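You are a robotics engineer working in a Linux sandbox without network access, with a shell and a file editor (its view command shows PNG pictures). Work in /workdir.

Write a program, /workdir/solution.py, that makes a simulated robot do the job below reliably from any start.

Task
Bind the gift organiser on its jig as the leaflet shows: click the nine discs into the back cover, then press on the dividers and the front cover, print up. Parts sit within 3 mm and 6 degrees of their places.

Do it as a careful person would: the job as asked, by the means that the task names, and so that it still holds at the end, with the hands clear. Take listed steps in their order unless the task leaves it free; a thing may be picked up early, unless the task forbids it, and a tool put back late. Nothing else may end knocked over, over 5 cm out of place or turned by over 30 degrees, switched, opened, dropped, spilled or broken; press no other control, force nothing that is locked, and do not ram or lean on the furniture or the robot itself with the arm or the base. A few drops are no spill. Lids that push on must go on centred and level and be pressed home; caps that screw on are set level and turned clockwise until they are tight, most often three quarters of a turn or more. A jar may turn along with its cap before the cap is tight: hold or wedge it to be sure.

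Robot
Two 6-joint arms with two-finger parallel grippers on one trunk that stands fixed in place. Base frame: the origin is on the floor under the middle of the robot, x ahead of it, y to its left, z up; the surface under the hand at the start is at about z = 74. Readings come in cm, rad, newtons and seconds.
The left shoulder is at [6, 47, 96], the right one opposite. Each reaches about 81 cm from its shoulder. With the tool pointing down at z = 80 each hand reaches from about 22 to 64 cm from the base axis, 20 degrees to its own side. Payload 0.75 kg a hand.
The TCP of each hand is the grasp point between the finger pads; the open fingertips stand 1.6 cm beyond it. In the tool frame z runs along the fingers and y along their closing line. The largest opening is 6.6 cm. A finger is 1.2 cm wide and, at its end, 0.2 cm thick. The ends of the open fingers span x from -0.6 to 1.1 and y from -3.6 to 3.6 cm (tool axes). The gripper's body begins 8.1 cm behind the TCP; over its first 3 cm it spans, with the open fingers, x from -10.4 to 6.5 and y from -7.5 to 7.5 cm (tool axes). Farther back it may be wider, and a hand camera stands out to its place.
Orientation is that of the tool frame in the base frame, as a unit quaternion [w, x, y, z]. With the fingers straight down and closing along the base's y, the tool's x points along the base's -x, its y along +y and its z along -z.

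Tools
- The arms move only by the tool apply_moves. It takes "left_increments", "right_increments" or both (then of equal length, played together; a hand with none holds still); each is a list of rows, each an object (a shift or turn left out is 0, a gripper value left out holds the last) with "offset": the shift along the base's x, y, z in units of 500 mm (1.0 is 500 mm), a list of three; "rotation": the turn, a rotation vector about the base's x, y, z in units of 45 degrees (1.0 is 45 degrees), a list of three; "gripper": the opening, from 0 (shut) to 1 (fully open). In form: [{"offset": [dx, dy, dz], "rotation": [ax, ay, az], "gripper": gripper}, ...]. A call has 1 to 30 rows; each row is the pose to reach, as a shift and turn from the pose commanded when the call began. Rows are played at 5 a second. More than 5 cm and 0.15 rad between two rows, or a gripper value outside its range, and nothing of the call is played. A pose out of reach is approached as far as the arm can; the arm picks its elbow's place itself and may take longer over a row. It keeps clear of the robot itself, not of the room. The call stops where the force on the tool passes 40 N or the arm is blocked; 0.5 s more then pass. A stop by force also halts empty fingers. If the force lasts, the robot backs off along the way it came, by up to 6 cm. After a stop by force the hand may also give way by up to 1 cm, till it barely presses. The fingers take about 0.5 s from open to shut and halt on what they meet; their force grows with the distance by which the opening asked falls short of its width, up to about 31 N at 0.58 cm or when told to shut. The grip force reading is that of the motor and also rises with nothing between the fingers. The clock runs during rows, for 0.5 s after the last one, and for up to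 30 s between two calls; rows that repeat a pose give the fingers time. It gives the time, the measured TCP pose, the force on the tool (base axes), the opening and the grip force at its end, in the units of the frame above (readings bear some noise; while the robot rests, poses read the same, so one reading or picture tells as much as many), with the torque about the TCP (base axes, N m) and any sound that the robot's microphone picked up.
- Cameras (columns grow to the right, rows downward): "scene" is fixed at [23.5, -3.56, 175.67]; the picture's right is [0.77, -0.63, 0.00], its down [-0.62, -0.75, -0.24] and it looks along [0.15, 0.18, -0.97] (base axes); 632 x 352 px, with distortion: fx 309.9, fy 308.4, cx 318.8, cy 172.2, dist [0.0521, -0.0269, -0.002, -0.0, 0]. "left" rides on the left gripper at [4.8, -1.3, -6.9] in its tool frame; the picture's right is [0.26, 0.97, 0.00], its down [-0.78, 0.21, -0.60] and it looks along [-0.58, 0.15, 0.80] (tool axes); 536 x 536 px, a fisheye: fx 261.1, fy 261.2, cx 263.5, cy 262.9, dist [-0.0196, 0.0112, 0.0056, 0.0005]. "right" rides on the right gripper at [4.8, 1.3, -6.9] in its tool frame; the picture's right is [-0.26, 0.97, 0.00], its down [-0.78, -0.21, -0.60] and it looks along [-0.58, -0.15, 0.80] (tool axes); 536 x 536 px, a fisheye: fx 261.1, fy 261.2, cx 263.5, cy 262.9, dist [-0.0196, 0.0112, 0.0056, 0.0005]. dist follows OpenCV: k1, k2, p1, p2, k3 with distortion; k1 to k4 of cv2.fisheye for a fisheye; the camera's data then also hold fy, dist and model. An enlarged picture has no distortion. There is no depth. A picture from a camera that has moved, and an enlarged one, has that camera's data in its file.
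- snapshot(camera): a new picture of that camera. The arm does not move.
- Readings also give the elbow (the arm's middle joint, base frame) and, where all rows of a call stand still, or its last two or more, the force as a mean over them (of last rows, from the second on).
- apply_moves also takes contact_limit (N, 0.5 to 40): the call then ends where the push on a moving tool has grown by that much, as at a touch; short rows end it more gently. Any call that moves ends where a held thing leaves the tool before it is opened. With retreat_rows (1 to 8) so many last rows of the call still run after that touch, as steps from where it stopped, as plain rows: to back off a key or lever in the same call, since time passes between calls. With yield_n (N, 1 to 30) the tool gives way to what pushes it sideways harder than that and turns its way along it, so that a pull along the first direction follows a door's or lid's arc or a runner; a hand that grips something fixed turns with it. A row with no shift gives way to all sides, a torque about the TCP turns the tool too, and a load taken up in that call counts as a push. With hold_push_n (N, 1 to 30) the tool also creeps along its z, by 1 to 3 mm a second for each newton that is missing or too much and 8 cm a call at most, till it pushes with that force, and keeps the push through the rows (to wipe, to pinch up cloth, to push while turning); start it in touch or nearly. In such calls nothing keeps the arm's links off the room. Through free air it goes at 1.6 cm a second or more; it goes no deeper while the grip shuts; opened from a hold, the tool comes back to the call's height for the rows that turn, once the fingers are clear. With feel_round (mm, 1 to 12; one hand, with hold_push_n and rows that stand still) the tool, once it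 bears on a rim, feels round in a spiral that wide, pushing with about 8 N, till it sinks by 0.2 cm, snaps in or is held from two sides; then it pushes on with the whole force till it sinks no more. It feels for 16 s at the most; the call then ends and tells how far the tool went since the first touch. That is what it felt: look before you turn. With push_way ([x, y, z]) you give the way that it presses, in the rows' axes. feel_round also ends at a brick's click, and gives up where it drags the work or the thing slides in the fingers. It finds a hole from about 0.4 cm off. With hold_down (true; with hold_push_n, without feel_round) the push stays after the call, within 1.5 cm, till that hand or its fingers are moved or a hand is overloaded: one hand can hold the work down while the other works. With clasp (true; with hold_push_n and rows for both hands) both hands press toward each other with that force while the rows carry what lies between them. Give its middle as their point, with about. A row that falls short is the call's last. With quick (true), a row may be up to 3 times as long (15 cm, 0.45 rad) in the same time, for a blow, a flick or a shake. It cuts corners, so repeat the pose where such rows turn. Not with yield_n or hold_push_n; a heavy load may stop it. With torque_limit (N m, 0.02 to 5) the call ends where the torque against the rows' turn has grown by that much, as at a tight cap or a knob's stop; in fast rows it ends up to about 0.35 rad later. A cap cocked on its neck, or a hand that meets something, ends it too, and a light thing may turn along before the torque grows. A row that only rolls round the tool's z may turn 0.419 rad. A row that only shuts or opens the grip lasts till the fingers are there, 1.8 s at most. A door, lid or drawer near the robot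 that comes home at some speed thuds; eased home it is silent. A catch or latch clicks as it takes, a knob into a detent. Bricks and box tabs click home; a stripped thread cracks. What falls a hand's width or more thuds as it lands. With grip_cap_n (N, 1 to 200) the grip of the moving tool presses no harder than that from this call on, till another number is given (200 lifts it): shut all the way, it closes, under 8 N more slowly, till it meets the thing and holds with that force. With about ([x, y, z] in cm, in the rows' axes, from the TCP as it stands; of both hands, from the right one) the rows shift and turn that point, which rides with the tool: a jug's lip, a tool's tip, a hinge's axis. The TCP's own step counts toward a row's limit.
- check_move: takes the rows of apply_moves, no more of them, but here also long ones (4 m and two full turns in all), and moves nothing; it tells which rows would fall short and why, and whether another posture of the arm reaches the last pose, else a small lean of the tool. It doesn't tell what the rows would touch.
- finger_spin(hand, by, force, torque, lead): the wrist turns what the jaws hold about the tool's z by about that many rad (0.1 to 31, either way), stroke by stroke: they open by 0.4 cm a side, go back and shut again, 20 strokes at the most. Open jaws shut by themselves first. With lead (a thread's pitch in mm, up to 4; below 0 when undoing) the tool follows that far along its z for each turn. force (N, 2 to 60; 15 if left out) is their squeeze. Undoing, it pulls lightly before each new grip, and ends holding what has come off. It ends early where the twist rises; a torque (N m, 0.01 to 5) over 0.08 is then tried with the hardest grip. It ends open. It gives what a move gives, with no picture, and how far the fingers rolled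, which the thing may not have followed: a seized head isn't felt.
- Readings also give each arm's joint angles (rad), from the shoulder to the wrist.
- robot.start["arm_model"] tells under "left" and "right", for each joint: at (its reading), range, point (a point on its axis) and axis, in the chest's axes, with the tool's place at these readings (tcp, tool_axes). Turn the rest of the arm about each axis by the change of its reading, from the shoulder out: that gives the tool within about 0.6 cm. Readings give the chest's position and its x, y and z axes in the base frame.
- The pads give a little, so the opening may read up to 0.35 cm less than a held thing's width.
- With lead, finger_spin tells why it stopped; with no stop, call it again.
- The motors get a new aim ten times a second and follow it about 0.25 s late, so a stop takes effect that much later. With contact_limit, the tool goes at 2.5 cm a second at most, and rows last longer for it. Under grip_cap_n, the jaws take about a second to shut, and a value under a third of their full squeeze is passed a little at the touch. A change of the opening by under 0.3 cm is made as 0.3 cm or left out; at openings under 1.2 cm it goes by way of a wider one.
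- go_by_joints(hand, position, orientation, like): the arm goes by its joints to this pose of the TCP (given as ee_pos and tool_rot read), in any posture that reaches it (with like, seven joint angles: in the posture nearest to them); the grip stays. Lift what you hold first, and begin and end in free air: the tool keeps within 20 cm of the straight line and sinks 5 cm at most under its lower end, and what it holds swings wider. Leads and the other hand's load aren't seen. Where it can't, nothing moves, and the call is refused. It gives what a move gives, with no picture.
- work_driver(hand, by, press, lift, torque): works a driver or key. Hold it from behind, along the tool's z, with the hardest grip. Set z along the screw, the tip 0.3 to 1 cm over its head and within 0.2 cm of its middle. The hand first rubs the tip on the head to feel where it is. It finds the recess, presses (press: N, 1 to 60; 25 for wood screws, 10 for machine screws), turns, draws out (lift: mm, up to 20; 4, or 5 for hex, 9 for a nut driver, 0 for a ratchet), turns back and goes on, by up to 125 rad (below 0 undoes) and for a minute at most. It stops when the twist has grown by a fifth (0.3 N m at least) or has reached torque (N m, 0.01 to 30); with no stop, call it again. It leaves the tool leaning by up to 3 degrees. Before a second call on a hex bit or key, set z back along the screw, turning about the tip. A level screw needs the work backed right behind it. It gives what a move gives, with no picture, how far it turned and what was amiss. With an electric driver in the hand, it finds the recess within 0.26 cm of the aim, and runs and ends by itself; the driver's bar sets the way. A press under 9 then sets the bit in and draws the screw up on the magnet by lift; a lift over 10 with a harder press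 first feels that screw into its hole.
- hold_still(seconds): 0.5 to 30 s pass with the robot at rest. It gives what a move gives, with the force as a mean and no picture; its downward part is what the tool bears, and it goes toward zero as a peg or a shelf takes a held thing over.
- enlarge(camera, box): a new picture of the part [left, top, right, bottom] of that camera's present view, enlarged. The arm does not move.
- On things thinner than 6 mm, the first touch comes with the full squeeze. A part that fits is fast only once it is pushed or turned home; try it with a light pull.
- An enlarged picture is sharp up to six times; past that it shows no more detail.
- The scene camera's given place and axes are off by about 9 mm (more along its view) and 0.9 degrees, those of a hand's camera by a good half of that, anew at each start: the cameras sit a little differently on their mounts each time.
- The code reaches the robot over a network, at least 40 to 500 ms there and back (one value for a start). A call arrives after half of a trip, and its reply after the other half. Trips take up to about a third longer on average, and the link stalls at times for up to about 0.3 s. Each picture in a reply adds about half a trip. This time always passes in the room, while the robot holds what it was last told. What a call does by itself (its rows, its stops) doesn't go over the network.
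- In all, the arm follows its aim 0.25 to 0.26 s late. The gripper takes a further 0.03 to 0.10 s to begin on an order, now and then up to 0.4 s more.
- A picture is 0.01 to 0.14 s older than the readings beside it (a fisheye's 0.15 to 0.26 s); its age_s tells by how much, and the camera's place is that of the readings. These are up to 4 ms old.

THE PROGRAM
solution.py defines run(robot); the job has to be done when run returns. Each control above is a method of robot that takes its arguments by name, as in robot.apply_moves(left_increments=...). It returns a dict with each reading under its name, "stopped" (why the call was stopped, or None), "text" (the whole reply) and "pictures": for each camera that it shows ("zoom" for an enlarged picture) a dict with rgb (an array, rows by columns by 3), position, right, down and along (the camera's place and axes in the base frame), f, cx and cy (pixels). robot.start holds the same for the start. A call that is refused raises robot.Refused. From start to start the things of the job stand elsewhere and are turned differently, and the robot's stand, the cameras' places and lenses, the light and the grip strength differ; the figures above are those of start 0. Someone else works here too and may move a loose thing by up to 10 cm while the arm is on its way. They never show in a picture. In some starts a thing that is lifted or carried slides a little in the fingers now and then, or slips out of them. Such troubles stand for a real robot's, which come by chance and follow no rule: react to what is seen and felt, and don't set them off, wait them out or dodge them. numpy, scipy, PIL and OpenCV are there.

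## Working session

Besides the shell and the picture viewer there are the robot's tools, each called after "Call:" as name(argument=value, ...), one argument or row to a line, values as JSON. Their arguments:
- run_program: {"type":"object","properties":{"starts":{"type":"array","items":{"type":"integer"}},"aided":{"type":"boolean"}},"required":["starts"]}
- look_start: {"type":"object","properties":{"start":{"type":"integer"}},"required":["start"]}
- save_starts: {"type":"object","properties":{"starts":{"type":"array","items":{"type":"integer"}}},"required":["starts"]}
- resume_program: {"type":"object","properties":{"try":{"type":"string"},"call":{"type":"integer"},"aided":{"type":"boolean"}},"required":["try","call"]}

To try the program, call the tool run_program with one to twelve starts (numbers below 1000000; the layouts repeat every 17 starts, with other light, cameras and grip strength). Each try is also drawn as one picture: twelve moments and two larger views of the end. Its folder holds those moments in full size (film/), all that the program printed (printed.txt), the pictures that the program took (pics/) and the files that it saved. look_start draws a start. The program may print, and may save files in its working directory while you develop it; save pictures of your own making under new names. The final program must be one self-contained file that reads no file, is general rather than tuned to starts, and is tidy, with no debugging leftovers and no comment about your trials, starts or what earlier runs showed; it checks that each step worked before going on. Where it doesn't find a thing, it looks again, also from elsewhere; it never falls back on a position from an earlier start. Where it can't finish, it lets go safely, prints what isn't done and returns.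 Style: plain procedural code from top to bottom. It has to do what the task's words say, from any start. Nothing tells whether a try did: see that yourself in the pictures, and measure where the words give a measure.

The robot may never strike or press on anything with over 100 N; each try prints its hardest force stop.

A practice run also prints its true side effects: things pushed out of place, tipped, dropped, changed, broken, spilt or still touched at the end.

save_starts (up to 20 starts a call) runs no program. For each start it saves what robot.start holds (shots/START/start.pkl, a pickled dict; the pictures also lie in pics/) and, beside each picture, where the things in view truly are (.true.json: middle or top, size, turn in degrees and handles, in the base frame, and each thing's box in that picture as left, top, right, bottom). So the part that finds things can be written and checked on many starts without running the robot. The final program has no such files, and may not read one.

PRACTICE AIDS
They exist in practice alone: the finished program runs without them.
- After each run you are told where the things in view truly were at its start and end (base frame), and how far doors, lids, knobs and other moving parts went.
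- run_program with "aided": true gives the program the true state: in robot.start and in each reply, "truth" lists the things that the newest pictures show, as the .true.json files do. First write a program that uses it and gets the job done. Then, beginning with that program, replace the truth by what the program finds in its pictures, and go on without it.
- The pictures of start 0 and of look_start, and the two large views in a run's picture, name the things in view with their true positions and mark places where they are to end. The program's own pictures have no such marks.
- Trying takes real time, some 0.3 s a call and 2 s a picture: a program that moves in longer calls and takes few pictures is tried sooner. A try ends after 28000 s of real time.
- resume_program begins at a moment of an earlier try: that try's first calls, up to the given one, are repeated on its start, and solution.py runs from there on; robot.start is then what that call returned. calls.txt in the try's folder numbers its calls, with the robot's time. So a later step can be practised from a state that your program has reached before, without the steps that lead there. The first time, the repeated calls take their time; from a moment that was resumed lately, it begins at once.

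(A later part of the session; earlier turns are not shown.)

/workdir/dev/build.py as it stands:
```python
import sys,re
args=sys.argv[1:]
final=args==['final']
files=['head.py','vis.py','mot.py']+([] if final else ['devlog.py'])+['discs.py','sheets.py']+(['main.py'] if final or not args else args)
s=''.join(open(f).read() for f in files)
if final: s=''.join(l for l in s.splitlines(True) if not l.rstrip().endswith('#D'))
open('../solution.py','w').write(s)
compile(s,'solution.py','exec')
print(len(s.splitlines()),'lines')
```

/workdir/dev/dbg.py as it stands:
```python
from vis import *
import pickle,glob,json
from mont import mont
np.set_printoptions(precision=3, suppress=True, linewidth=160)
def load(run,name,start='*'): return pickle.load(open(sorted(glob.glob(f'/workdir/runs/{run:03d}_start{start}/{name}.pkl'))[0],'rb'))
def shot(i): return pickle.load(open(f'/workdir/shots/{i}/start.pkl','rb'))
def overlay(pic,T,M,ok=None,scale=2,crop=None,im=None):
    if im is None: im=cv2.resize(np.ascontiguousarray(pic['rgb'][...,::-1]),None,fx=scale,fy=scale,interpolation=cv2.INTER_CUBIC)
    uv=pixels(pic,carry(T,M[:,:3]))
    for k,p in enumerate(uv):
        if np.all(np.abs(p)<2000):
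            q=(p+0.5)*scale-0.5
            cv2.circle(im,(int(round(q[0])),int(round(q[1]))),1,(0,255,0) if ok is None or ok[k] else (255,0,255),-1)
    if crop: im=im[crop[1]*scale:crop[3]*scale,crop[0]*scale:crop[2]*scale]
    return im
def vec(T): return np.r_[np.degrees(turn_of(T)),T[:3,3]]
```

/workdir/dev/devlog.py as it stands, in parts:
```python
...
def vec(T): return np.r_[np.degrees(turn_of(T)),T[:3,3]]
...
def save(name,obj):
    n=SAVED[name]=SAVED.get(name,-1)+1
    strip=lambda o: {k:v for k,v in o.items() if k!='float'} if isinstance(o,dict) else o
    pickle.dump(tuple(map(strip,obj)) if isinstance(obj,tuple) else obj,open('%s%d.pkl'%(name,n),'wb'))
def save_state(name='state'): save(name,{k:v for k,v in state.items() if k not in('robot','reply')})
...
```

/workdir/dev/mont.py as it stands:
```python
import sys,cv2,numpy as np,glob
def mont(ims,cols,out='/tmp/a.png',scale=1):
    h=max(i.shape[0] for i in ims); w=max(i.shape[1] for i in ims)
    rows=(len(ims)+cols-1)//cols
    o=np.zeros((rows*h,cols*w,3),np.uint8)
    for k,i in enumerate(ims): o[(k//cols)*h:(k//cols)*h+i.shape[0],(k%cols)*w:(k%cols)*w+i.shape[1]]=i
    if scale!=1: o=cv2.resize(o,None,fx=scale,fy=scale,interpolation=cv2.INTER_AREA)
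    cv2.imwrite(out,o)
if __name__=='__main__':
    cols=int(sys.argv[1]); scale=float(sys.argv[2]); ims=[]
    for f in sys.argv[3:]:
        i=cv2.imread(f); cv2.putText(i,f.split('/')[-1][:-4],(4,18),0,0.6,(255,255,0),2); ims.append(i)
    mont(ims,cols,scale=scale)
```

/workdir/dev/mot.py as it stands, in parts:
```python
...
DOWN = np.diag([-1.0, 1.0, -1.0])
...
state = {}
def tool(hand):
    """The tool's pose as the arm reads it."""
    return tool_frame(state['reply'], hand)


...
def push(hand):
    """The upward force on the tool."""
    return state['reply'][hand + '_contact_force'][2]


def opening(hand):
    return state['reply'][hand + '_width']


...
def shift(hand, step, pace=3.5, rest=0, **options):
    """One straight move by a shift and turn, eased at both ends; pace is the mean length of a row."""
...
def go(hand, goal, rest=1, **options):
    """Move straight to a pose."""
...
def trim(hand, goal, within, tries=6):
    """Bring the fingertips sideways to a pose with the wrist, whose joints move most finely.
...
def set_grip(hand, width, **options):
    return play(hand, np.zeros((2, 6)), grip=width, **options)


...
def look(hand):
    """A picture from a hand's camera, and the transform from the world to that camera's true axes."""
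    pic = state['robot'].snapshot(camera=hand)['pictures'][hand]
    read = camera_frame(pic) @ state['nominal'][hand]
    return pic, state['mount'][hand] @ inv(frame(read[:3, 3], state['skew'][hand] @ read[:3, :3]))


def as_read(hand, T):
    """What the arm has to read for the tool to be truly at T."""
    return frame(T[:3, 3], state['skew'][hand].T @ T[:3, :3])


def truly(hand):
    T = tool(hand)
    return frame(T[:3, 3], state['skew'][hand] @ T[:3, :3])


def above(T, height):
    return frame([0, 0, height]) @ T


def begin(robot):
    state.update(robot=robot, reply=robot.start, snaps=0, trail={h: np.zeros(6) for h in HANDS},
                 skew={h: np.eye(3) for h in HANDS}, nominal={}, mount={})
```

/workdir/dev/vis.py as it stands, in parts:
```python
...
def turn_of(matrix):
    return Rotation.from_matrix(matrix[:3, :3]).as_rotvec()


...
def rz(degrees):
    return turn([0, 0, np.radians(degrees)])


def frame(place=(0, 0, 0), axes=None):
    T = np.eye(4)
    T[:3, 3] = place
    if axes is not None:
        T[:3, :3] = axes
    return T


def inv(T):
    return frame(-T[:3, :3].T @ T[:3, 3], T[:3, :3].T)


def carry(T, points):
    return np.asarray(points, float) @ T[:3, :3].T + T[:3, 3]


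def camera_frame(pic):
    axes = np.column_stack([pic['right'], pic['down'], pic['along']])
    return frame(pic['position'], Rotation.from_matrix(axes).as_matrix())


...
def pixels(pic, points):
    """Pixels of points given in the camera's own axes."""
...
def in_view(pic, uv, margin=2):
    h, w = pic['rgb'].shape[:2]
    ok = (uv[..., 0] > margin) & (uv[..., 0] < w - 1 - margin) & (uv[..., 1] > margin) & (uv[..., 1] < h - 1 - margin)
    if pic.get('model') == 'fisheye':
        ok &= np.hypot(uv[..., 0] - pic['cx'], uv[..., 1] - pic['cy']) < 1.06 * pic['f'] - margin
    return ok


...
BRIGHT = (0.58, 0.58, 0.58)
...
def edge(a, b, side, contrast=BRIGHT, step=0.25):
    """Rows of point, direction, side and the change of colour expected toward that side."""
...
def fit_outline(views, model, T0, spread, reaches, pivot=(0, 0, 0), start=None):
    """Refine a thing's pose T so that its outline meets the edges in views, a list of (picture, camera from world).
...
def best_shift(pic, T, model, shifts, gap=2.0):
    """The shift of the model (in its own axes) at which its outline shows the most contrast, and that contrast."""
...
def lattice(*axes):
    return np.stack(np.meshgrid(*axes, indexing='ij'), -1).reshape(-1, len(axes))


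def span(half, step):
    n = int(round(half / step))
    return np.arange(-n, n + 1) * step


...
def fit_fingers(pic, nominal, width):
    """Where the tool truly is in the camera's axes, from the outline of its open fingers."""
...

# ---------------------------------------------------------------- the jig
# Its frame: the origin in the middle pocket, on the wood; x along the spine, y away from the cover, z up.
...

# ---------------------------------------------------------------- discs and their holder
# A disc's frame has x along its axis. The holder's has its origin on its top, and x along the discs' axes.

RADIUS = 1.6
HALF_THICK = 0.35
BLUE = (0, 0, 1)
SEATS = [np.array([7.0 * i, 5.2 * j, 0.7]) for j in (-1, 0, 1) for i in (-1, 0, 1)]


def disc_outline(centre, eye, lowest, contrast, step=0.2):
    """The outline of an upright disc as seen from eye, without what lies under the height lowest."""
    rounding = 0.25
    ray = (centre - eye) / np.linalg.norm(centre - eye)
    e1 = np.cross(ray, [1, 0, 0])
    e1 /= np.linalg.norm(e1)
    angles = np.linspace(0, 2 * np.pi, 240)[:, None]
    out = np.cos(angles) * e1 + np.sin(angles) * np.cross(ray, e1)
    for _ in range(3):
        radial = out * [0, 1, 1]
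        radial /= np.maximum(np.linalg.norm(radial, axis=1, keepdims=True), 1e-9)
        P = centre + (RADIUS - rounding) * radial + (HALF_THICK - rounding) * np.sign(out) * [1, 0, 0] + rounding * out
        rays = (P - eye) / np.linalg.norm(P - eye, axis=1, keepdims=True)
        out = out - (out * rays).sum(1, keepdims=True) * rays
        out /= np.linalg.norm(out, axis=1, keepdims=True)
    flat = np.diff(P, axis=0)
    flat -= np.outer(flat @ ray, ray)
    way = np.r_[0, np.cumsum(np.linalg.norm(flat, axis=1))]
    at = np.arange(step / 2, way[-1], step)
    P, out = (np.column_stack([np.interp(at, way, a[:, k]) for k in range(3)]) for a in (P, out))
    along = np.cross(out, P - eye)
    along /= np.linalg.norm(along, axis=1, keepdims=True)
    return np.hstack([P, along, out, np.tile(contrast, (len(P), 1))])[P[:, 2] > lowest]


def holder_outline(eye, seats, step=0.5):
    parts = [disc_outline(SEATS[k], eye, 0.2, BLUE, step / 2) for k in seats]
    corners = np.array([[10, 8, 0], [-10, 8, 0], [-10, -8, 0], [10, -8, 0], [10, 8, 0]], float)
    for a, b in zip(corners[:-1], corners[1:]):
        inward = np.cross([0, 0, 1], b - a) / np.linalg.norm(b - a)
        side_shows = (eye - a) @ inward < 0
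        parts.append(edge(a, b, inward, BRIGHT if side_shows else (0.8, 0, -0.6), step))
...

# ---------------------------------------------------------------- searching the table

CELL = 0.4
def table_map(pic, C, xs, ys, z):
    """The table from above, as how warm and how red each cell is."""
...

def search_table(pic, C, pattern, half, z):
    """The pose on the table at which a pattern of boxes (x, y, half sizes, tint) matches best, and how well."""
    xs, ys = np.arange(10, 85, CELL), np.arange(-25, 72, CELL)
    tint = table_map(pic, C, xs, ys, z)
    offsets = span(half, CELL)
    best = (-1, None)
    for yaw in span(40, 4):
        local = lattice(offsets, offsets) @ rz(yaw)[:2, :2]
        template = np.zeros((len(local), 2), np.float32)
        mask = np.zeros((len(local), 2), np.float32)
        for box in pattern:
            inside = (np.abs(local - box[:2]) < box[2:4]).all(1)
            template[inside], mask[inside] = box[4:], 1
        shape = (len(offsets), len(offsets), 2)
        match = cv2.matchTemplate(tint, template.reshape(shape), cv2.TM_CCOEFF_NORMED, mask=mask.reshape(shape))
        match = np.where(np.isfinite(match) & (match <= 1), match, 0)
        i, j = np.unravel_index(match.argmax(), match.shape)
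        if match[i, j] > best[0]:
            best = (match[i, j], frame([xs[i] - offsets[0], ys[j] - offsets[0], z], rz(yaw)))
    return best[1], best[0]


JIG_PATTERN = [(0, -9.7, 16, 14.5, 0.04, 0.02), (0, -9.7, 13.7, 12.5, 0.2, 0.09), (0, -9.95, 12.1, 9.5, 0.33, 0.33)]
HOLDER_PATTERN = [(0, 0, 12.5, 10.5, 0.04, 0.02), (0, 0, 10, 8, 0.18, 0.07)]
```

View /tmp/a.png

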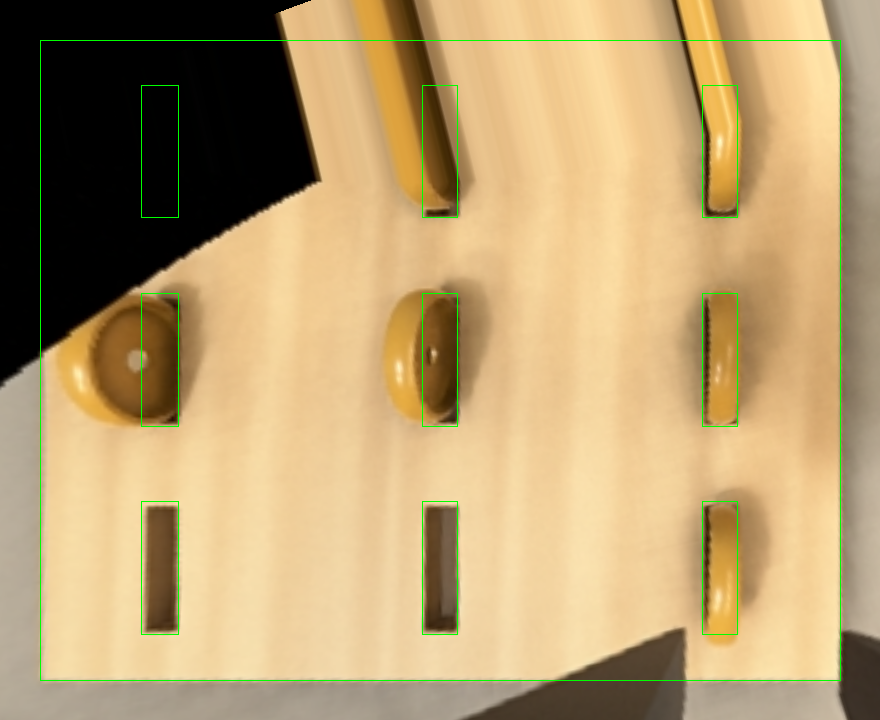

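```bash
cd /workdir/dev; python3 - <<'E'
s=open('vis.py').read()
a=s.index('# ---------------------------------------------------------------- the jig')
b=s.index('# ---------------------------------------------------------------- searching the table')
new='''# ---------------------------------------------------------------- discs and their holder
# A disc's frame has x along its axis. The holder's has its origin on its top, and x along the discs' axes.

RADIUS = 1.6
HALF_THICK = 0.35
RED, GREEN, BLUE = np.eye(3)
WOOD = (0.8, 0, -0.6)
SEATS = [np.array([7.0 * i, 5.2 * j, 0.7]) for j in (-1, 0, 1) for i in (-1, 0, 1)]


def disc_outline(centre, eye, lowest, step=0.2):
    """The outline of an upright disc as seen from eye, without what lies under the height lowest."""
    rounding = 0.25
    ray = (centre - eye) / np.linalg.norm(centre - eye)
    e1 = np.cross(ray, [1, 0, 0])
    e1 /= np.linalg.norm(e1)
    angles = np.linspace(0, 2 * np.pi, 240)[:, None]
    out = np.cos(angles) * e1 + np.sin(angles) * np.cross(ray, e1)
    for _ in range(3):
        radial = out * [0, 1, 1]
        radial /= np.maximum(np.linalg.norm(radial, axis=1, keepdims=True), 1e-9)
        P = centre + (RADIUS - rounding) * radial + (HALF_THICK - rounding) * np.sign(out) * [1, 0, 0] + rounding * out
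        rays = (P - eye) / np.linalg.norm(P - eye, axis=1, keepdims=True)
        out = out - (out * rays).sum(1, keepdims=True) * rays
        out /= np.linalg.norm(out, axis=1, keepdims=True)
    flat = np.diff(P, axis=0)
    flat -= np.outer(flat @ ray, ray)
    way = np.r_[0, np.cumsum(np.linalg.norm(flat, axis=1))]
    at = np.arange(step / 2, way[-1], step)
    P, out = (np.column_stack([np.interp(at, way, a[:, k]) for k in range(3)]) for a in (P, out))
    along = np.cross(out, P - eye)
    along /= np.linalg.norm(along, axis=1, keepdims=True)
    return np.hstack([P, along, out, np.tile(BLUE, (len(P), 1))])[P[:, 2] > lowest]


def slot_outline(x, y):
    parts = [edge((x + s * 0.39, y - 1.45, 0), (x + s * 0.39, y + 1.45, 0), (s, 0, 0), RED, 0.35) for s in (-1, 1)]
    parts += [edge((x - 0.27, y + s * 1.6, 0), (x + 0.27, y + s * 1.6, 0), (0, s, 0), RED, 0.18) for s in (-1, 1)]
    return np.vstack(parts)


def holder_outline(eye, full):
    """The holder's rim, with discs in the seats listed in full and the other slots empty."""
    parts = [disc_outline(seat, eye, 0.2, 0.45) if k in full else slot_outline(*seat[:2]) for k, seat in enumerate(SEATS)]
    corners = np.array([[10, 8, 0], [-10, 8, 0], [-10, -8, 0], [10, -8, 0], [10, 8, 0]], float)
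    for a, b in zip(corners[:-1], corners[1:]):
        inward = np.cross([0, 0, 1], b - a) / np.linalg.norm(b - a)
        side_shows = (eye - a) @ inward < 0
        parts.append(edge(a, b, inward, BRIGHT if side_shows else WOOD, 0.3))
    return np.vstack(parts)


# ---------------------------------------------------------------- the jig
# Its frame: the origin in the middle pocket, on the wood; x along the spine, y away from the cover, z up.

PITCH = 2.54
SPINE = -0.45
POCKETS = [np.array([k * PITCH, 0, 0.6]) for k in range(-4, 5)]


def jig_outline(eye, seated, bare=True):
    """The jig with discs in the pockets listed in seated; with bare, the back cover's edges too."""
    parts = [edge((-13.4, 2.74, 0), (13.4, 2.74, 0), (0, -1, 0), (0.8, 0, -0.3), 0.5)]
    for k, centre in enumerate(POCKETS):
        x = centre[0]
        if k in seated:
            disc = disc_outline(centre, eye, 0.3, 0.3)
            ground = disc[:, 1] + (disc[:, 1] - eye[1]) * disc[:, 2] / (eye[2] - disc[:, 2])
            parts.append(disc[ground > SPINE + 0.2])
        else:
            parts.append(edge((x - 0.25, 1.6, 0), (x + 0.25, 1.6, 0), (0, 1, 0), RED, 0.17))
            for s in (-1, 1):
                parts.append(edge((x + s * 0.395, -0.2, 0), (x + s * 0.395, 1.45, 0), (s, 0, 0), RED, 0.27))
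                parts.append(edge((x + s * 0.14, -1.19, 0.12), (x + s * 0.3, -1.19, 0.12), (0, 1, 0), RED))
        if k < 8 and bare:
            parts.append(edge((x + 0.6, SPINE, 0.12), (x + 1.94, SPINE, 0.12), (0, 1, 0), GREEN, 0.45))
    for s in (-1, 1):
        parts.append(edge((s * 13.69, 2.4, 0), (s * 13.69, -4, 0), (-s, 0, 0), (0.8, 0, -0.3), 0.45))
        if bare:
            parts.append(edge((s * 12.09, -1, 0.1), (s * 12.09, -19, 0.1), (s, 0, 0), GREEN, 0.6))
    return np.vstack(parts)


'''
s=s[:a]+new+s[b:]
s=s.replace('''def search_table(pic, C, pattern, half, z):
    """The pose on the table at which a pattern of boxes (x, y, half sizes, tint) matches best, and how well."""
    xs, ys = np.arange(10, 85, CELL), np.arange(-25, 72, CELL)
    tint = table_map(pic, C, xs, ys, z)
    offsets = span(half, CELL)
''','''def search_table(pic, C, pattern, z, from_y):
    """The pose on the table at which a pattern of boxes (x, y, half sizes, tint) matches best, and how well."""
    offsets = span(np.linalg.norm(np.abs(pattern[0][:2]) + pattern[0][2:4]), CELL)
    xs, ys = np.arange(25 + offsets[0], 65 - offsets[0], CELL), np.arange(from_y + offsets[0], 55 - offsets[0], CELL)
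    tint = table_map(pic, C, xs, ys, z)
''')
open('vis.py','w').write(s)
E
cat > discs.py <<'E'


# ---------------------------------------------------------------- finding the jig and the holder

UPRIGHT = rz(-90) @ DOWN
LOOKOUTS = [(42, 20, 102), (42, 34, 102), (50, 26, 100), (34, 26, 102)]


def calibrate(hand):
    """Learn from its open fingers where a hand's camera sits. Tells how clearly they showed at best."""
    pic = state['robot'].snapshot(camera=hand)['pictures'][hand]
    nominal = state['nominal'].setdefault(hand, inv(camera_frame(pic)) @ tool(hand))
    mount, clear = fit_fingers(pic, nominal, opening(hand))
    P('mount', hand, vec(inv(nominal) @ mount), clear)  #D
    if clear >= state['clear'][hand]:
        state['mount'][hand], state['clear'][hand] = mount, clear
    return state['clear'][hand]


def eye_of(C):
    return inv(C)[:3, 3]


def see_jig(reach=0.6, yaws=(0,)):
    """Measure the jig with the left camera. Its axes tell how the hand is truly turned.

    Returns the picture and its camera from the world, or None where the jig didn't show clearly."""
    pic, C = look('left')
    J = state['jig']

    def model(T):
        return jig_outline(eye_of(C @ T), state['seated'], not state['bound'])

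    shifts = lattice(span(reach, 0.2), span(reach, 0.2), span(0.5, 0.5))
    found = [best_shift(pic, C @ J @ frame(axes=rz(a)), model(J), shifts) + (a,) for a in yaws]
    step, _, yaw = max(found, key=lambda f: f[1])
    T, on = fit_outline([(pic, C)], model, J, [2, 2, 3, 2, 2, 2], [5, 3, 2, 2], start=J @ frame(axes=rz(yaw)) @ frame(step))
    P('jig', vec(T), on.mean(), on.sum())  #D
    save('jig', (pic, C @ T, list(state['seated']), on, state['mount']['left']))  #D
    if on.mean() < 0.35:
        return None
    E, p = T[:3, :3].T, tool('left')[:3, 3]
    state['skew']['left'] = E @ state['skew']['left']
    state['jig'] = frame(p + E @ (T[:3, 3] - p))
    P('    =>', state['jig'][:3, 3], 'skew', np.degrees(turn_of(state['skew']['left'])))  #D
    return pic, C @ T @ inv(state['jig'])


def find_jig():
    for place in LOOKOUTS:
        go('left', frame(place, UPRIGHT))
        calibrate('left')
        J, match = search_table(*look('left'), JIG_PATTERN, 76.6, 0)
        if match > 0.5:
            go('left', frame(J[:3, 3] + [0, -3, 13], UPRIGHT))
            clear = calibrate('left')
            J, match = search_table(*look('left'), JIG_PATTERN, 76.6, 0)
            state['jig'] = frame(J[:3, 3])
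            P('search', vec(J), match)  #D
            if clear > 0.6 and see_jig(1.2, span(8, 2)) and see_jig():
                return True
    return False


def see_holder(reach):
    """Measure the holder, and note which of its seats in view hold a disc."""
    pic, C = look('left')
    H = frame(np.r_[state['holder'][:2, 3], state['jig'][2, 3] - 0.97], state['holder'][:3, :3])

    def model(T):
        return holder_outline(eye_of(C @ T), state['full'])

    shifts = lattice(span(reach, 0.15), span(reach, 0.15), [0])
    found = [best_shift(pic, C @ H @ frame(axes=rz(a)), model(H), shifts) + (a,) for a in span(4, 2)]
    step, _, yaw = max(found, key=lambda f: f[1])
    T, on = fit_outline([(pic, C)], model, H, [0.7, 0.7, 4, 2, 2, 0.3], [6, 4, 3, 2], start=H @ frame(axes=rz(yaw)) @ frame(step))
    shown = in_view(pic, pixels(pic, carry(C @ T, model(T)[:, :3]))).mean()
    P('holder', vec(T), on.mean(), shown)  #D
    save('holder', (pic, C @ T, list(state['full']), on))  #D
    if on.mean() < 0.4 * shown or shown < 0.2:
        return None
    state['holder'] = frame(T[:3, 3], rz(np.degrees(turn_of(T)[2])))
    return pic, C @ T


def find_holder():
    for place in LOOKOUTS[1:] + LOOKOUTS[:1]:
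        go('left', as_read('left', frame(place, UPRIGHT)))
        H, match = search_table(*look('left'), HOLDER_PATTERN, 75.6, state['jig'][1, 3] + 9)
        P('search', vec(H), match)  #D
        if match > 0.5:
            state['holder'] = H
            go('left', as_read('left', H @ frame([0, 0, 14], UPRIGHT)))
            if see_holder(2.1):
                return True
    return False


# ---------------------------------------------------------------- the discs

GRASP = frame([0, -0.15, 1.8], UPRIGHT)


def come_down(hand, goal, heights, **options):
    """Descend to a pose by stages, each of which puts right what the last one missed."""
    for height in heights:
        go(hand, above(goal, height), rest=2, pace=1.2, **options)


def take_disc():
    """Lift the next disc out of the holder."""
    seat = state['full'][0]
    go('left', as_read('left', above(state['holder'] @ frame(SEATS[seat]) @ GRASP, 5)), grip=2.2)
    view = see_holder(0.9)
    if not view:
        return False
    goal = as_read('left', state['holder'] @ frame(SEATS[seat]) @ GRASP)
    come_down('left', goal, (3.2, 1.8))
    trim('left', above(goal, 1.8), (0.15, 0.15))
    come_down('left', goal, (0.7, 0))
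    trim('left', goal, (0.12, 0.08))
    P('grasp', vec(inv(goal) @ tool('left')))  #D
    set_grip('left', 0)
    state['full'].remove(seat)
    go('left', above(goal, 2.5), pace=0.8, rest=0)
    go('left', above(goal, 6), rest=0)
    return 0.35 < opening('left') < 0.8


def held_disc(pic):
    """Where the disc is between the fingers, in the tool's axes."""
    mount, guess = state['mount']['left'], inv(GRASP)

    def model(T):
        return disc_outline(np.zeros(3), eye_of(mount @ T), -RADIUS - 1, 0.1)

    step, _ = best_shift(pic, mount @ guess, model(guess), lattice(span(0.1, 0.05), span(0.8, 0.1), span(0.8, 0.2)))
    T, on = fit_outline([(pic, mount)], model, guess, [0.1, 0.3, 0.3, 0.05, 0.4, 0.2], [4, 3, 2], start=guess @ frame(step))
    P('held', vec(inv(guess) @ T), on.mean())  #D
    save('held', (pic, mount @ T, on))  #D
    return frame(T[:3, 3], guess[:3, :3])


def seat_disc(k):
    """Lower the held disc into pocket k and press till it clicks."""
    def goal():
        return as_read('left', state['jig'] @ frame(POCKETS[k]) @ inv(disc))

    disc = inv(GRASP)
    go('left', above(goal(), 4.5))
    come_down('left', goal(), (3.0, 2.1))
    view = see_jig()
    disc = held_disc(view[0])
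    come_down('left', goal(), (1.5,))
    trim('left', above(goal(), 1.5), (0.12, 0.04))
    snaps = state['snaps']
    for _ in range(14):
        P('at', vec(inv(state['jig'] @ frame(POCKETS[k])) @ truly('left') @ disc))  #D
        shift('left', [0, 0, -0.35], pace=0.2, rest=2)
        if state['snaps'] > snaps or push('left') > 30:
            break
    go('left', above(tool('left'), 0.1))
    set_grip('left', 1.5)
    go('left', above(goal(), 2.5), pace=0.8, rest=0)
    go('left', above(goal(), 5), rest=0)
    if state['snaps'] > snaps:
        state['seated'].append(k)
    return state['snaps'] > snaps
E
sed -i "s/skew={h: np.eye(3) for h in HANDS}, nominal={}, mount={})/skew={h: np.eye(3) for h in HANDS}, nominal={}, mount={}, clear={h: 0 for h in HANDS},\n                 full=list(range(9)), seated=[], bound=[])/" mot.py
cat > e5.py <<'E'
def run(robot):
    begin(robot)
    go('right',frame([32,-38,110],DOWN)); calibrate('right')
    print(find_jig(),find_holder())
    for k in range(9):
        a=take_disc(); b=seat_disc(k); print(k,a,b,end='; '); P('=== DISC',k,a,b)
        if not b: break
    go('left',frame([40,25,100],UPRIGHT)); save_state()
E
python3 build.py e5.py
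```

```text
679 lines
```

Call:
run_program(
  starts=[8,3],
)

```text
start 8: the program ran to its end; ended at 63 s after 43 calls; force stops 0; side effects: none; picture: runs/011_start8/film.png
truly, at the start (base frame, cm): gold binding disc middle [31.9, 38.4, 76.3], turned -85.0 degrees; gold binding disc middle [32.3, 33.2, 76.3], turned -85.0 degrees; gold binding disc middle [32.7, 28.0, 76.3], turned -85.0 degrees; gold binding disc middle [38.8, 39.0, 76.3], turned -85.0 degrees; gold binding disc middle [39.3, 33.8, 76.3], turned -85.0 degrees; gold binding disc middle [39.7, 28.6, 76.3], turned -85.0 degrees; gold binding disc middle [45.8, 39.5, 76.3], turned -85.0 degrees; gold binding disc middle [46.2, 34.4, 76.3], turned -85.0 degrees; gold binding disc middle [46.7, 29.2, 76.3], turned -85.0 degrees; green budget divider middle [39.4, -19.9, 84.7], turned 90.0 degrees; yellow gifts divider middle [39.4, -10.9, 84.7], turned 90.0 degrees; pink cards divider middle [39.4, -22.9, 84.7], turned 90.0 degrees; purple party divider middle [39.4, -13.9, 84.7], turned 90.0 degrees; blue menu divider middle [39.4, -16.9, 84.7], turned 90.0 degrees; floral front cover middle [39.4, -26.0, 84.7], turned -90.0 degrees; red check back cover middle [39.4, 7.8, 76.7], turned -90.0 degrees
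truly, at the end (base frame, cm): gold binding disc middle [31.6, 38.6, 76.3], turned -86.0 degrees; gold binding disc middle [32.0, 33.4, 76.3], turned -86.0 degrees; gold binding disc middle [29.2, 17.9, 77.2], turned -89.0 degrees; gold binding disc middle [38.6, 39.0, 76.3], turned -86.0 degrees; gold binding disc middle [39.0, 33.8, 76.3], turned -86.0 degrees; gold binding disc middle [39.3, 28.7, 76.3], turned -86.0 degrees; gold binding disc middle [46.0, 34.3, 76.3], turned -86.0 degrees; gold binding disc middle [46.3, 29.1, 76.3], turned -86.0 degrees; green budget divider middle [39.4, -19.9, 84.7], turned 90.0 degrees; yellow gifts divider middle [39.4, -10.9, 84.7], turned 90.0 degrees; pink cards divider middle [39.4, -22.9, 84.7], turned 90.0 degrees; purple party divider middle [39.4, -13.9, 84.7], turned 90.0 degrees; blue menu divider middle [39.4, -16.9, 84.7], turned 90.0 degrees; floral front cover middle [39.4, -26.0, 84.7], turned -90.0 degrees; disc holder middle [39.0, 33.8, 74.8], turned -86.0 degrees; red check back cover middle [39.4, 7.7, 76.7], turned -90.0 degrees
True True
0 True False;

start 3: the program ran to its end; ended at 67 s after 42 calls; force stops 0; side effects: none; picture: runs/011_start3/film.png
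truly, at the start (base frame, cm): gold binding disc middle [43.4, 39.5, 76.3], turned -87.0 degrees; gold binding disc middle [43.7, 34.3, 76.3], turned -87.0 degrees; gold binding disc middle [44.0, 29.1, 76.3], turned -87.0 degrees; gold binding disc middle [50.3, 39.9, 76.3], turned -87.0 degrees; gold binding disc middle [50.6, 34.7, 76.3], turned -87.0 degrees; gold binding disc middle [50.9, 29.5, 76.3], turned -87.0 degrees; gold binding disc middle [57.3, 40.3, 76.3], turned -87.0 degrees; gold binding disc middle [57.6, 35.1, 76.3], turned -87.0 degrees; gold binding disc middle [57.9, 29.9, 76.3], turned -87.0 degrees; green budget divider middle [50.4, -20.8, 84.7], turned 81.0 degrees; yellow gifts divider middle [51.8, -11.9, 84.7], turned 81.0 degrees; pink cards divider middle [50.0, -23.8, 84.7], turned 81.0 degrees; purple party divider middle [51.4, -14.9, 84.7], turned 81.0 degrees; blue menu divider middle [50.9, -17.8, 84.7], turned 81.0 degrees; floral front cover middle [49.5, -26.8, 84.7], turned -99.0 degrees; disc holder middle [50.6, 34.7, 74.8], turned -87.0 degrees
truly, at the end (base frame, cm): gold binding disc middle [43.3, 39.6, 76.3], turned -87.0 degrees; gold binding disc middle [43.5, 34.4, 76.3], turned -87.0 degrees; gold binding disc middle [39.3, 17.9, 77.2], turned -88.0 degrees; gold binding disc middle [50.2, 39.9, 76.3], turned -87.0 degrees; gold binding disc middle [50.5, 34.7, 76.3], turned -87.0 degrees; gold binding disc middle [50.8, 29.6, 76.3], turned -87.0 degrees; gold binding disc middle [57.2, 40.3, 76.3], turned -87.0 degrees; gold binding disc middle [57.5, 35.1, 76.3], turned -87.0 degrees; gold binding disc middle [57.8, 29.9, 76.3], turned -87.0 degrees; green budget divider middle [50.4, -20.8, 84.7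], turned 81.0 degrees; yellow gifts divider middle [51.8, -11.9, 84.7], turned 81.0 degrees; pink cards divider middle [50.0, -23.8, 84.7], turned 81.0 degrees; purple party divider middle [51.4, -14.9, 84.7], turned 81.0 degrees; blue menu divider middle [50.9, -17.8, 84.7], turned 81.0 degrees; floral front cover middle [49.5, -26.8, 84.7], turned -99.0 degrees; disc holder middle [50.5, 34.7, 74.8], turned -87.0 degrees
True True
0 True False;
```

```bash
cd /workdir; cut -c1-170 runs/011_start8/log.txt; echo; tail -32 runs/011_start3/log.txt | cut -c1-170
```

```text
   3.3 r [ -3.28 -37.16  12.93] 13   p [ 32.56 -37.98 111.33] F [8.7, 3.6, 3.2] w 6.61 0.0 
mount right [ 0.    0.   -0.    0.79  0.57  0.01] 0.9883720930232558
   7.9 l [  5.87 -18.79  -6.39] 16   p [ 42.3   20.24 101.57] F [-12.6, 9.7, -6.3] w 6.61 0.2 
mount left [ 0.04 -0.   -0.04  0.49  0.01  0.42] 1.0
   11.1 l [ -3.49  -5.4  -12.39] 5   p [38.95 14.53 89.82] F [2.0, -1.9, 4.9] w 6.61 0.2 
mount left [ 0.04 -0.   -0.05  0.49  0.01  0.42] 1.0
search [ 0.   0.  -4.  39.8 18.  76.6] 0.6483046
jig [ 0.61  1.07 -3.13 39.52 18.11 76.68] 0.877742946708464 280
    => [39.58 18.   76.65] skew [-0.61 -1.07  3.13]
jig [ 0.    0.01 -0.   39.59 18.01 76.67] 0.877742946708464 280
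    => [39.59 18.01 76.67] skew [-0.61 -1.08  3.13]
   16.2 l [ 3.18 19.49 13.66] 8   p [ 41.96  34.05 101.66] F [0.1, -0.9, -7.5] w 6.61 0.1 
search [ 0.    0.    4.   39.4  33.81 75.6 ] 0.7339384
   18.7 l [ -2.47  -0.35 -12.07] 5   p [39.34 33.88 91.42] F [1.4, -0.1, 4.9] w 6.61 0.0 
holder [-0.4   0.08  4.62 39.26 33.84 75.53] 0.8862275449101796 1.0
   21.2 l [-6.76 -5.88 -9.53] 5 g2.2  p [32.86 27.99 81.79] F [0.6, 1.0, 4.7] w 2.17 0.2 
holder [-0.35  0.21  4.56 39.3  33.98 75.64] 0.4680232558139535 0.6337209302325582
   23.2 l [ 0.3  -0.11  0.6 ] 3   p [32.75 27.98 81.53] F [8.1, -6.2, -4.2] w 2.17 0.0 
   25.1 l [-0.33  0.44 -2.64] 5   p [32.7 28.1 79.8] F [0.3, -1.8, 4.7] w 2.17 0.1 
   26.5 l [ 0.12  0.09 -0.96] 3   p [32.9  28.16 78.94] F [2.9, -1.3, 5.3] w 2.17 0.0 
   28.0 l [-0.16 -0.08 -0.8 ] 3   p [32.75 28.21 78.07] F [3.5, -1.8, 5.5] w 2.17 0.1 
grasp [-0.08 -0.01 -0.03  0.12  0.    0.07]
   29.4 l [0. 0. 0.] 2 g0.0  p [32.72 28.21 78.02] F [-2.5, 2.8, 6.8] w 0.55 33.4 
   31.2 l [ 0.85 -0.6   3.8 ] 5   p [32.91 28.02 80.63] F [-0.6, 0.5, -7.6] w 0.55 32.9 
   32.5 l [-0.14  0.1   3.51] 2   p [32.85 28.09 84.1 ] F [-0.8, 1.1, -7.7] w 0.55 32.7 
   34.3 l [ -3.77 -10.07  -1.58] 5   p [29.48 18.02 83.41] F [-6.7, 9.5, 0.0] w 0.55 33.1 
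   35.9 l [-0.27  0.22 -1.66] 4   p [29.4  17.89 82.02] F [1.3, -1.7, 5.4] w 0.55 32.9 
   37.4 l [ 0.1   0.03 -0.85] 3   p [29.36 17.89 81.18] F [0.0, -1.4, 3.9] w 0.55 32.8 
jig [-0.43 -0.1   0.01 39.56 18.04 76.72] 0.799373040752351 255
    => [39.56 18.07 76.7 ] skew [-0.18 -0.99  3.11]
held [ 0.    0.06  0.01 -0.07  0.49 -0.1 ] 0.33783783783783783
   39.3 l [ 0.36 -0.98 -0.18] 3   p [29.6  17.39 80.67] F [-5.3, 7.4, 3.8] w 0.55 33.3 
   40.8 l [-0.19  0.13  0.  ] 3   p [29.47 17.29 80.69] F [-6.5, 7.1, 1.1] w 0.55 32.7 
   42.2 l [ 0.04  0.15 -0.  ] 3   p [29.61 17.4  80.67] F [-2.1, 5.7, 1.2] w 0.55 33.4 
   43.7 l [-0.16 -0.01  0.  ] 3   p [29.49 17.33 80.69] F [-0.8, 1.2, 1.6] w 0.55 32.9 
at [-0.02  0.14 -0.05  0.02 -0.1   1.49]
   45.3 l [ 0.    0.   -0.35] 4   p [29.46 17.35 80.47] F [-0.9, 3.0, 3.4] w 0.55 33.0 
at [ 0.06  0.23 -0.21 -0.01 -0.08  1.27]
   46.9 l [ 0.    0.   -0.35] 4   p [29.54 17.24 80.36] F [1.7, -2.1, 4.9] w 0.55 33.6 
at [-0.1   0.06 -0.21  0.08 -0.2   1.15]
   48.6 l [ 0.    0.   -0.35] 4   p [29.49 17.22 80.  ] F [0.3, -0.7, 5.8] w 0.55 33.1 
at [-0.18  0.14 -0.13  0.02 -0.22  0.79]
   50.2 l [ 0.    0.   -0.35] 4   p [29.41 17.34 79.77] F [-3.7, 6.0, 8.7] w 0.55 33.6 
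at [ 0.3   0.31 -0.21 -0.06 -0.08  0.57]
   51.8 l [ 0.    0.   -0.35] 4   p [29.47 17.39 79.69] F [-4.3, 7.9, 17.0] w 0.55 33.0 
at [ 0.3   0.31 -0.05 -0.   -0.03  0.49]
   53.5 l [ 0.    0.   -0.35] 4   p [29.49 17.41 79.67] F [-4.9, 8.6, 26.7] w 0.55 33.4 
at [ 0.3   0.31  0.03  0.02 -0.01  0.47]
   55.1 l [ 0.    0.   -0.35] 4   p [29.51 17.42 79.65] F [-5.6, 11.3, 34.4] w 0.55 33.9 
   56.4 l [ 0.35 -0.44  1.3 ] 2   p [29.5  17.45 79.66] F [-2.9, 5.3, 17.7] w 0.55 33.1 
   57.6 l [0. 0. 0.] 2 g1.5  p [29.85 16.92 79.65] F [0.6, -1.1, 3.5] w 1.54 0.1 
   59.0 l [-0.13  0.12  2.35] 3   p [29.31 17.55 80.61] F [-1.7, 1.4, -6.4] w 1.54 0.1 
   60.3 l [ 0.11 -0.16  3.59] 2   p [29.44 17.29 84.25] F [-0.1, 0.0, -6.3] w 1.54 0.0 
=== DISC 0 True False
   62.5 l [10.63  7.77 15.75] 7   p [ 40.36  24.27 100.27] F [-3.8, 1.9, -7.0] w 1.54 0.1 

   32.9 l [0. 0. 0.] 2 g0.0  p [44.22 28.78 78.24] F [-11.1, 5.0, 4.0] w 0.55 31.8 
   34.8 l [-0.31  0.09  3.47] 5   p [43.87 28.97 80.22] F [11.7, -4.5, -6.7] w 0.55 32.1 
   36.2 l [ 0.5  -0.29  4.23] 2   p [44.13 28.84 84.15] F [-1.2, -0.9, -8.5] w 0.55 32.0 
   38.1 l [ -5.81 -11.35  -2.33] 5   p [38.82 17.57 83.46] F [-10.2, 8.7, 0.7] w 0.55 32.3 
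   39.9 l [ 0.24 -0.33 -1.45] 4   p [38.95 17.32 82.08] F [-8.9, 8.7, 2.4] w 0.55 31.9 
   41.6 l [-0.28  0.27 -1.31] 4   p [39.05 17.15 81.09] F [2.4, -0.4, 5.2] w 0.55 32.2 
jig [-0.5  -0.28  0.97 49.21 17.57 76.71] 0.8056426332288401 257
    => [49.19 17.43 76.67] skew [2.92 0.05 0.91]
held [ 0.    0.07  0.   -0.1   0.7  -0.21] 0.20270270270270271
   43.8 l [ 0.38 -1.03  0.03] 3   p [38.97 16.52 80.8 ] F [-7.9, 8.6, 4.5] w 0.55 31.9 
   45.4 l [ 0.16  0.1  -0.01] 3   p [39.15 16.46 80.81] F [-8.0, 6.3, 3.7] w 0.55 31.9 
   46.9 l [-0.11  0.18 -0.01] 3   p [39.12 16.52 80.81] F [-8.1, 5.8, 1.0] w 0.55 31.5 
at [ 0.25 -0.35 -0.24  0.01 -0.05  1.54]
   48.7 l [ 0.    0.   -0.35] 4   p [39.1  16.55 80.66] F [-5.2, 4.4, 3.0] w 0.55 31.9 
at [ 0.24 -0.19 -0.23 -0.02 -0.02  1.39]
   50.4 l [ 0.    0.   -0.35] 4   p [39.15 16.5  80.44] F [-3.6, 3.7, 6.2] w 0.55 31.5 
at [ 0.33 -0.27 -0.23  0.04 -0.07  1.17]
   52.1 l [ 0.    0.   -0.35] 4   p [39.22 16.46 80.33] F [-1.5, 0.6, 12.3] w 0.55 31.7 
at [ 0.17 -0.42 -0.4   0.12 -0.12  1.05]
   53.9 l [ 0.    0.   -0.35] 4   p [39.24 16.44 80.32] F [-2.1, 1.1, 17.9] w 0.55 32.7 
at [ 0.08 -0.51 -0.4   0.14 -0.14  1.04]
   55.6 l [ 0.    0.   -0.35] 4   p [39.26 16.42 80.31] F [-3.6, 4.5, 24.7] w 0.55 32.1 
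at [ 0.   -0.59 -0.4   0.16 -0.16  1.03]
   57.4 l [ 0.    0.   -0.35] 4   p [39.29 16.4  80.31] F [-7.7, 7.5, 28.9] w 0.57 32.2 
at [ 0.01 -0.75 -0.41  0.2  -0.18  1.03]
   59.1 l [ 0.    0.   -0.35] 4   p [39.32 16.39 80.31] F [-9.9, 11.5, 33.4] w 0.57 31.9 
   60.5 l [ 0.4  -0.36  1.54] 2   p [39.32 16.39 80.33] F [-2.5, 4.2, 19.7] w 0.57 32.0 
   61.8 l [0. 0. 0.] 2 g1.5  p [39.7  16.   80.23] F [0.5, -0.2, 6.0] w 1.57 0.4 
   63.4 l [-0.33  0.42  1.81] 3   p [38.87 16.78 80.48] F [-4.3, 2.6, -4.9] w 1.57 0.0 
   64.7 l [ 0.22 -0.24  3.8 ] 2   p [39.09 16.63 83.55] F [-1.1, 0.7, -8.1] w 1.57 0.0 
=== DISC 0 True False
   67.0 l [ 0.63  8.82 16.09] 7   p [ 40.24  24.92 100.27] F [-1.1, -0.7, -7.4] w 1.57 0.1 
```

```bash
cd /workdir/dev; cat > t.py <<'E'
from dbg import *
ims=[]
G=frame([0,-0.15,1.8],rz(-90)@np.diag([-1.,1,-1]))
for st in (8,3):
    pic,T,on=load(11,'held0',st); mount=load(11,'jig2',st)[4]
    for TT in (T,mount@inv(G)):
        M=disc_outline(np.zeros(3),inv(TT)[:3,3],-3,.1)
        ims.append(overlay(pic,TT,M,None,5,(205,140,345,290)))
mont(ims,2)
E
python3 t.py
```

```text
(no output)
```

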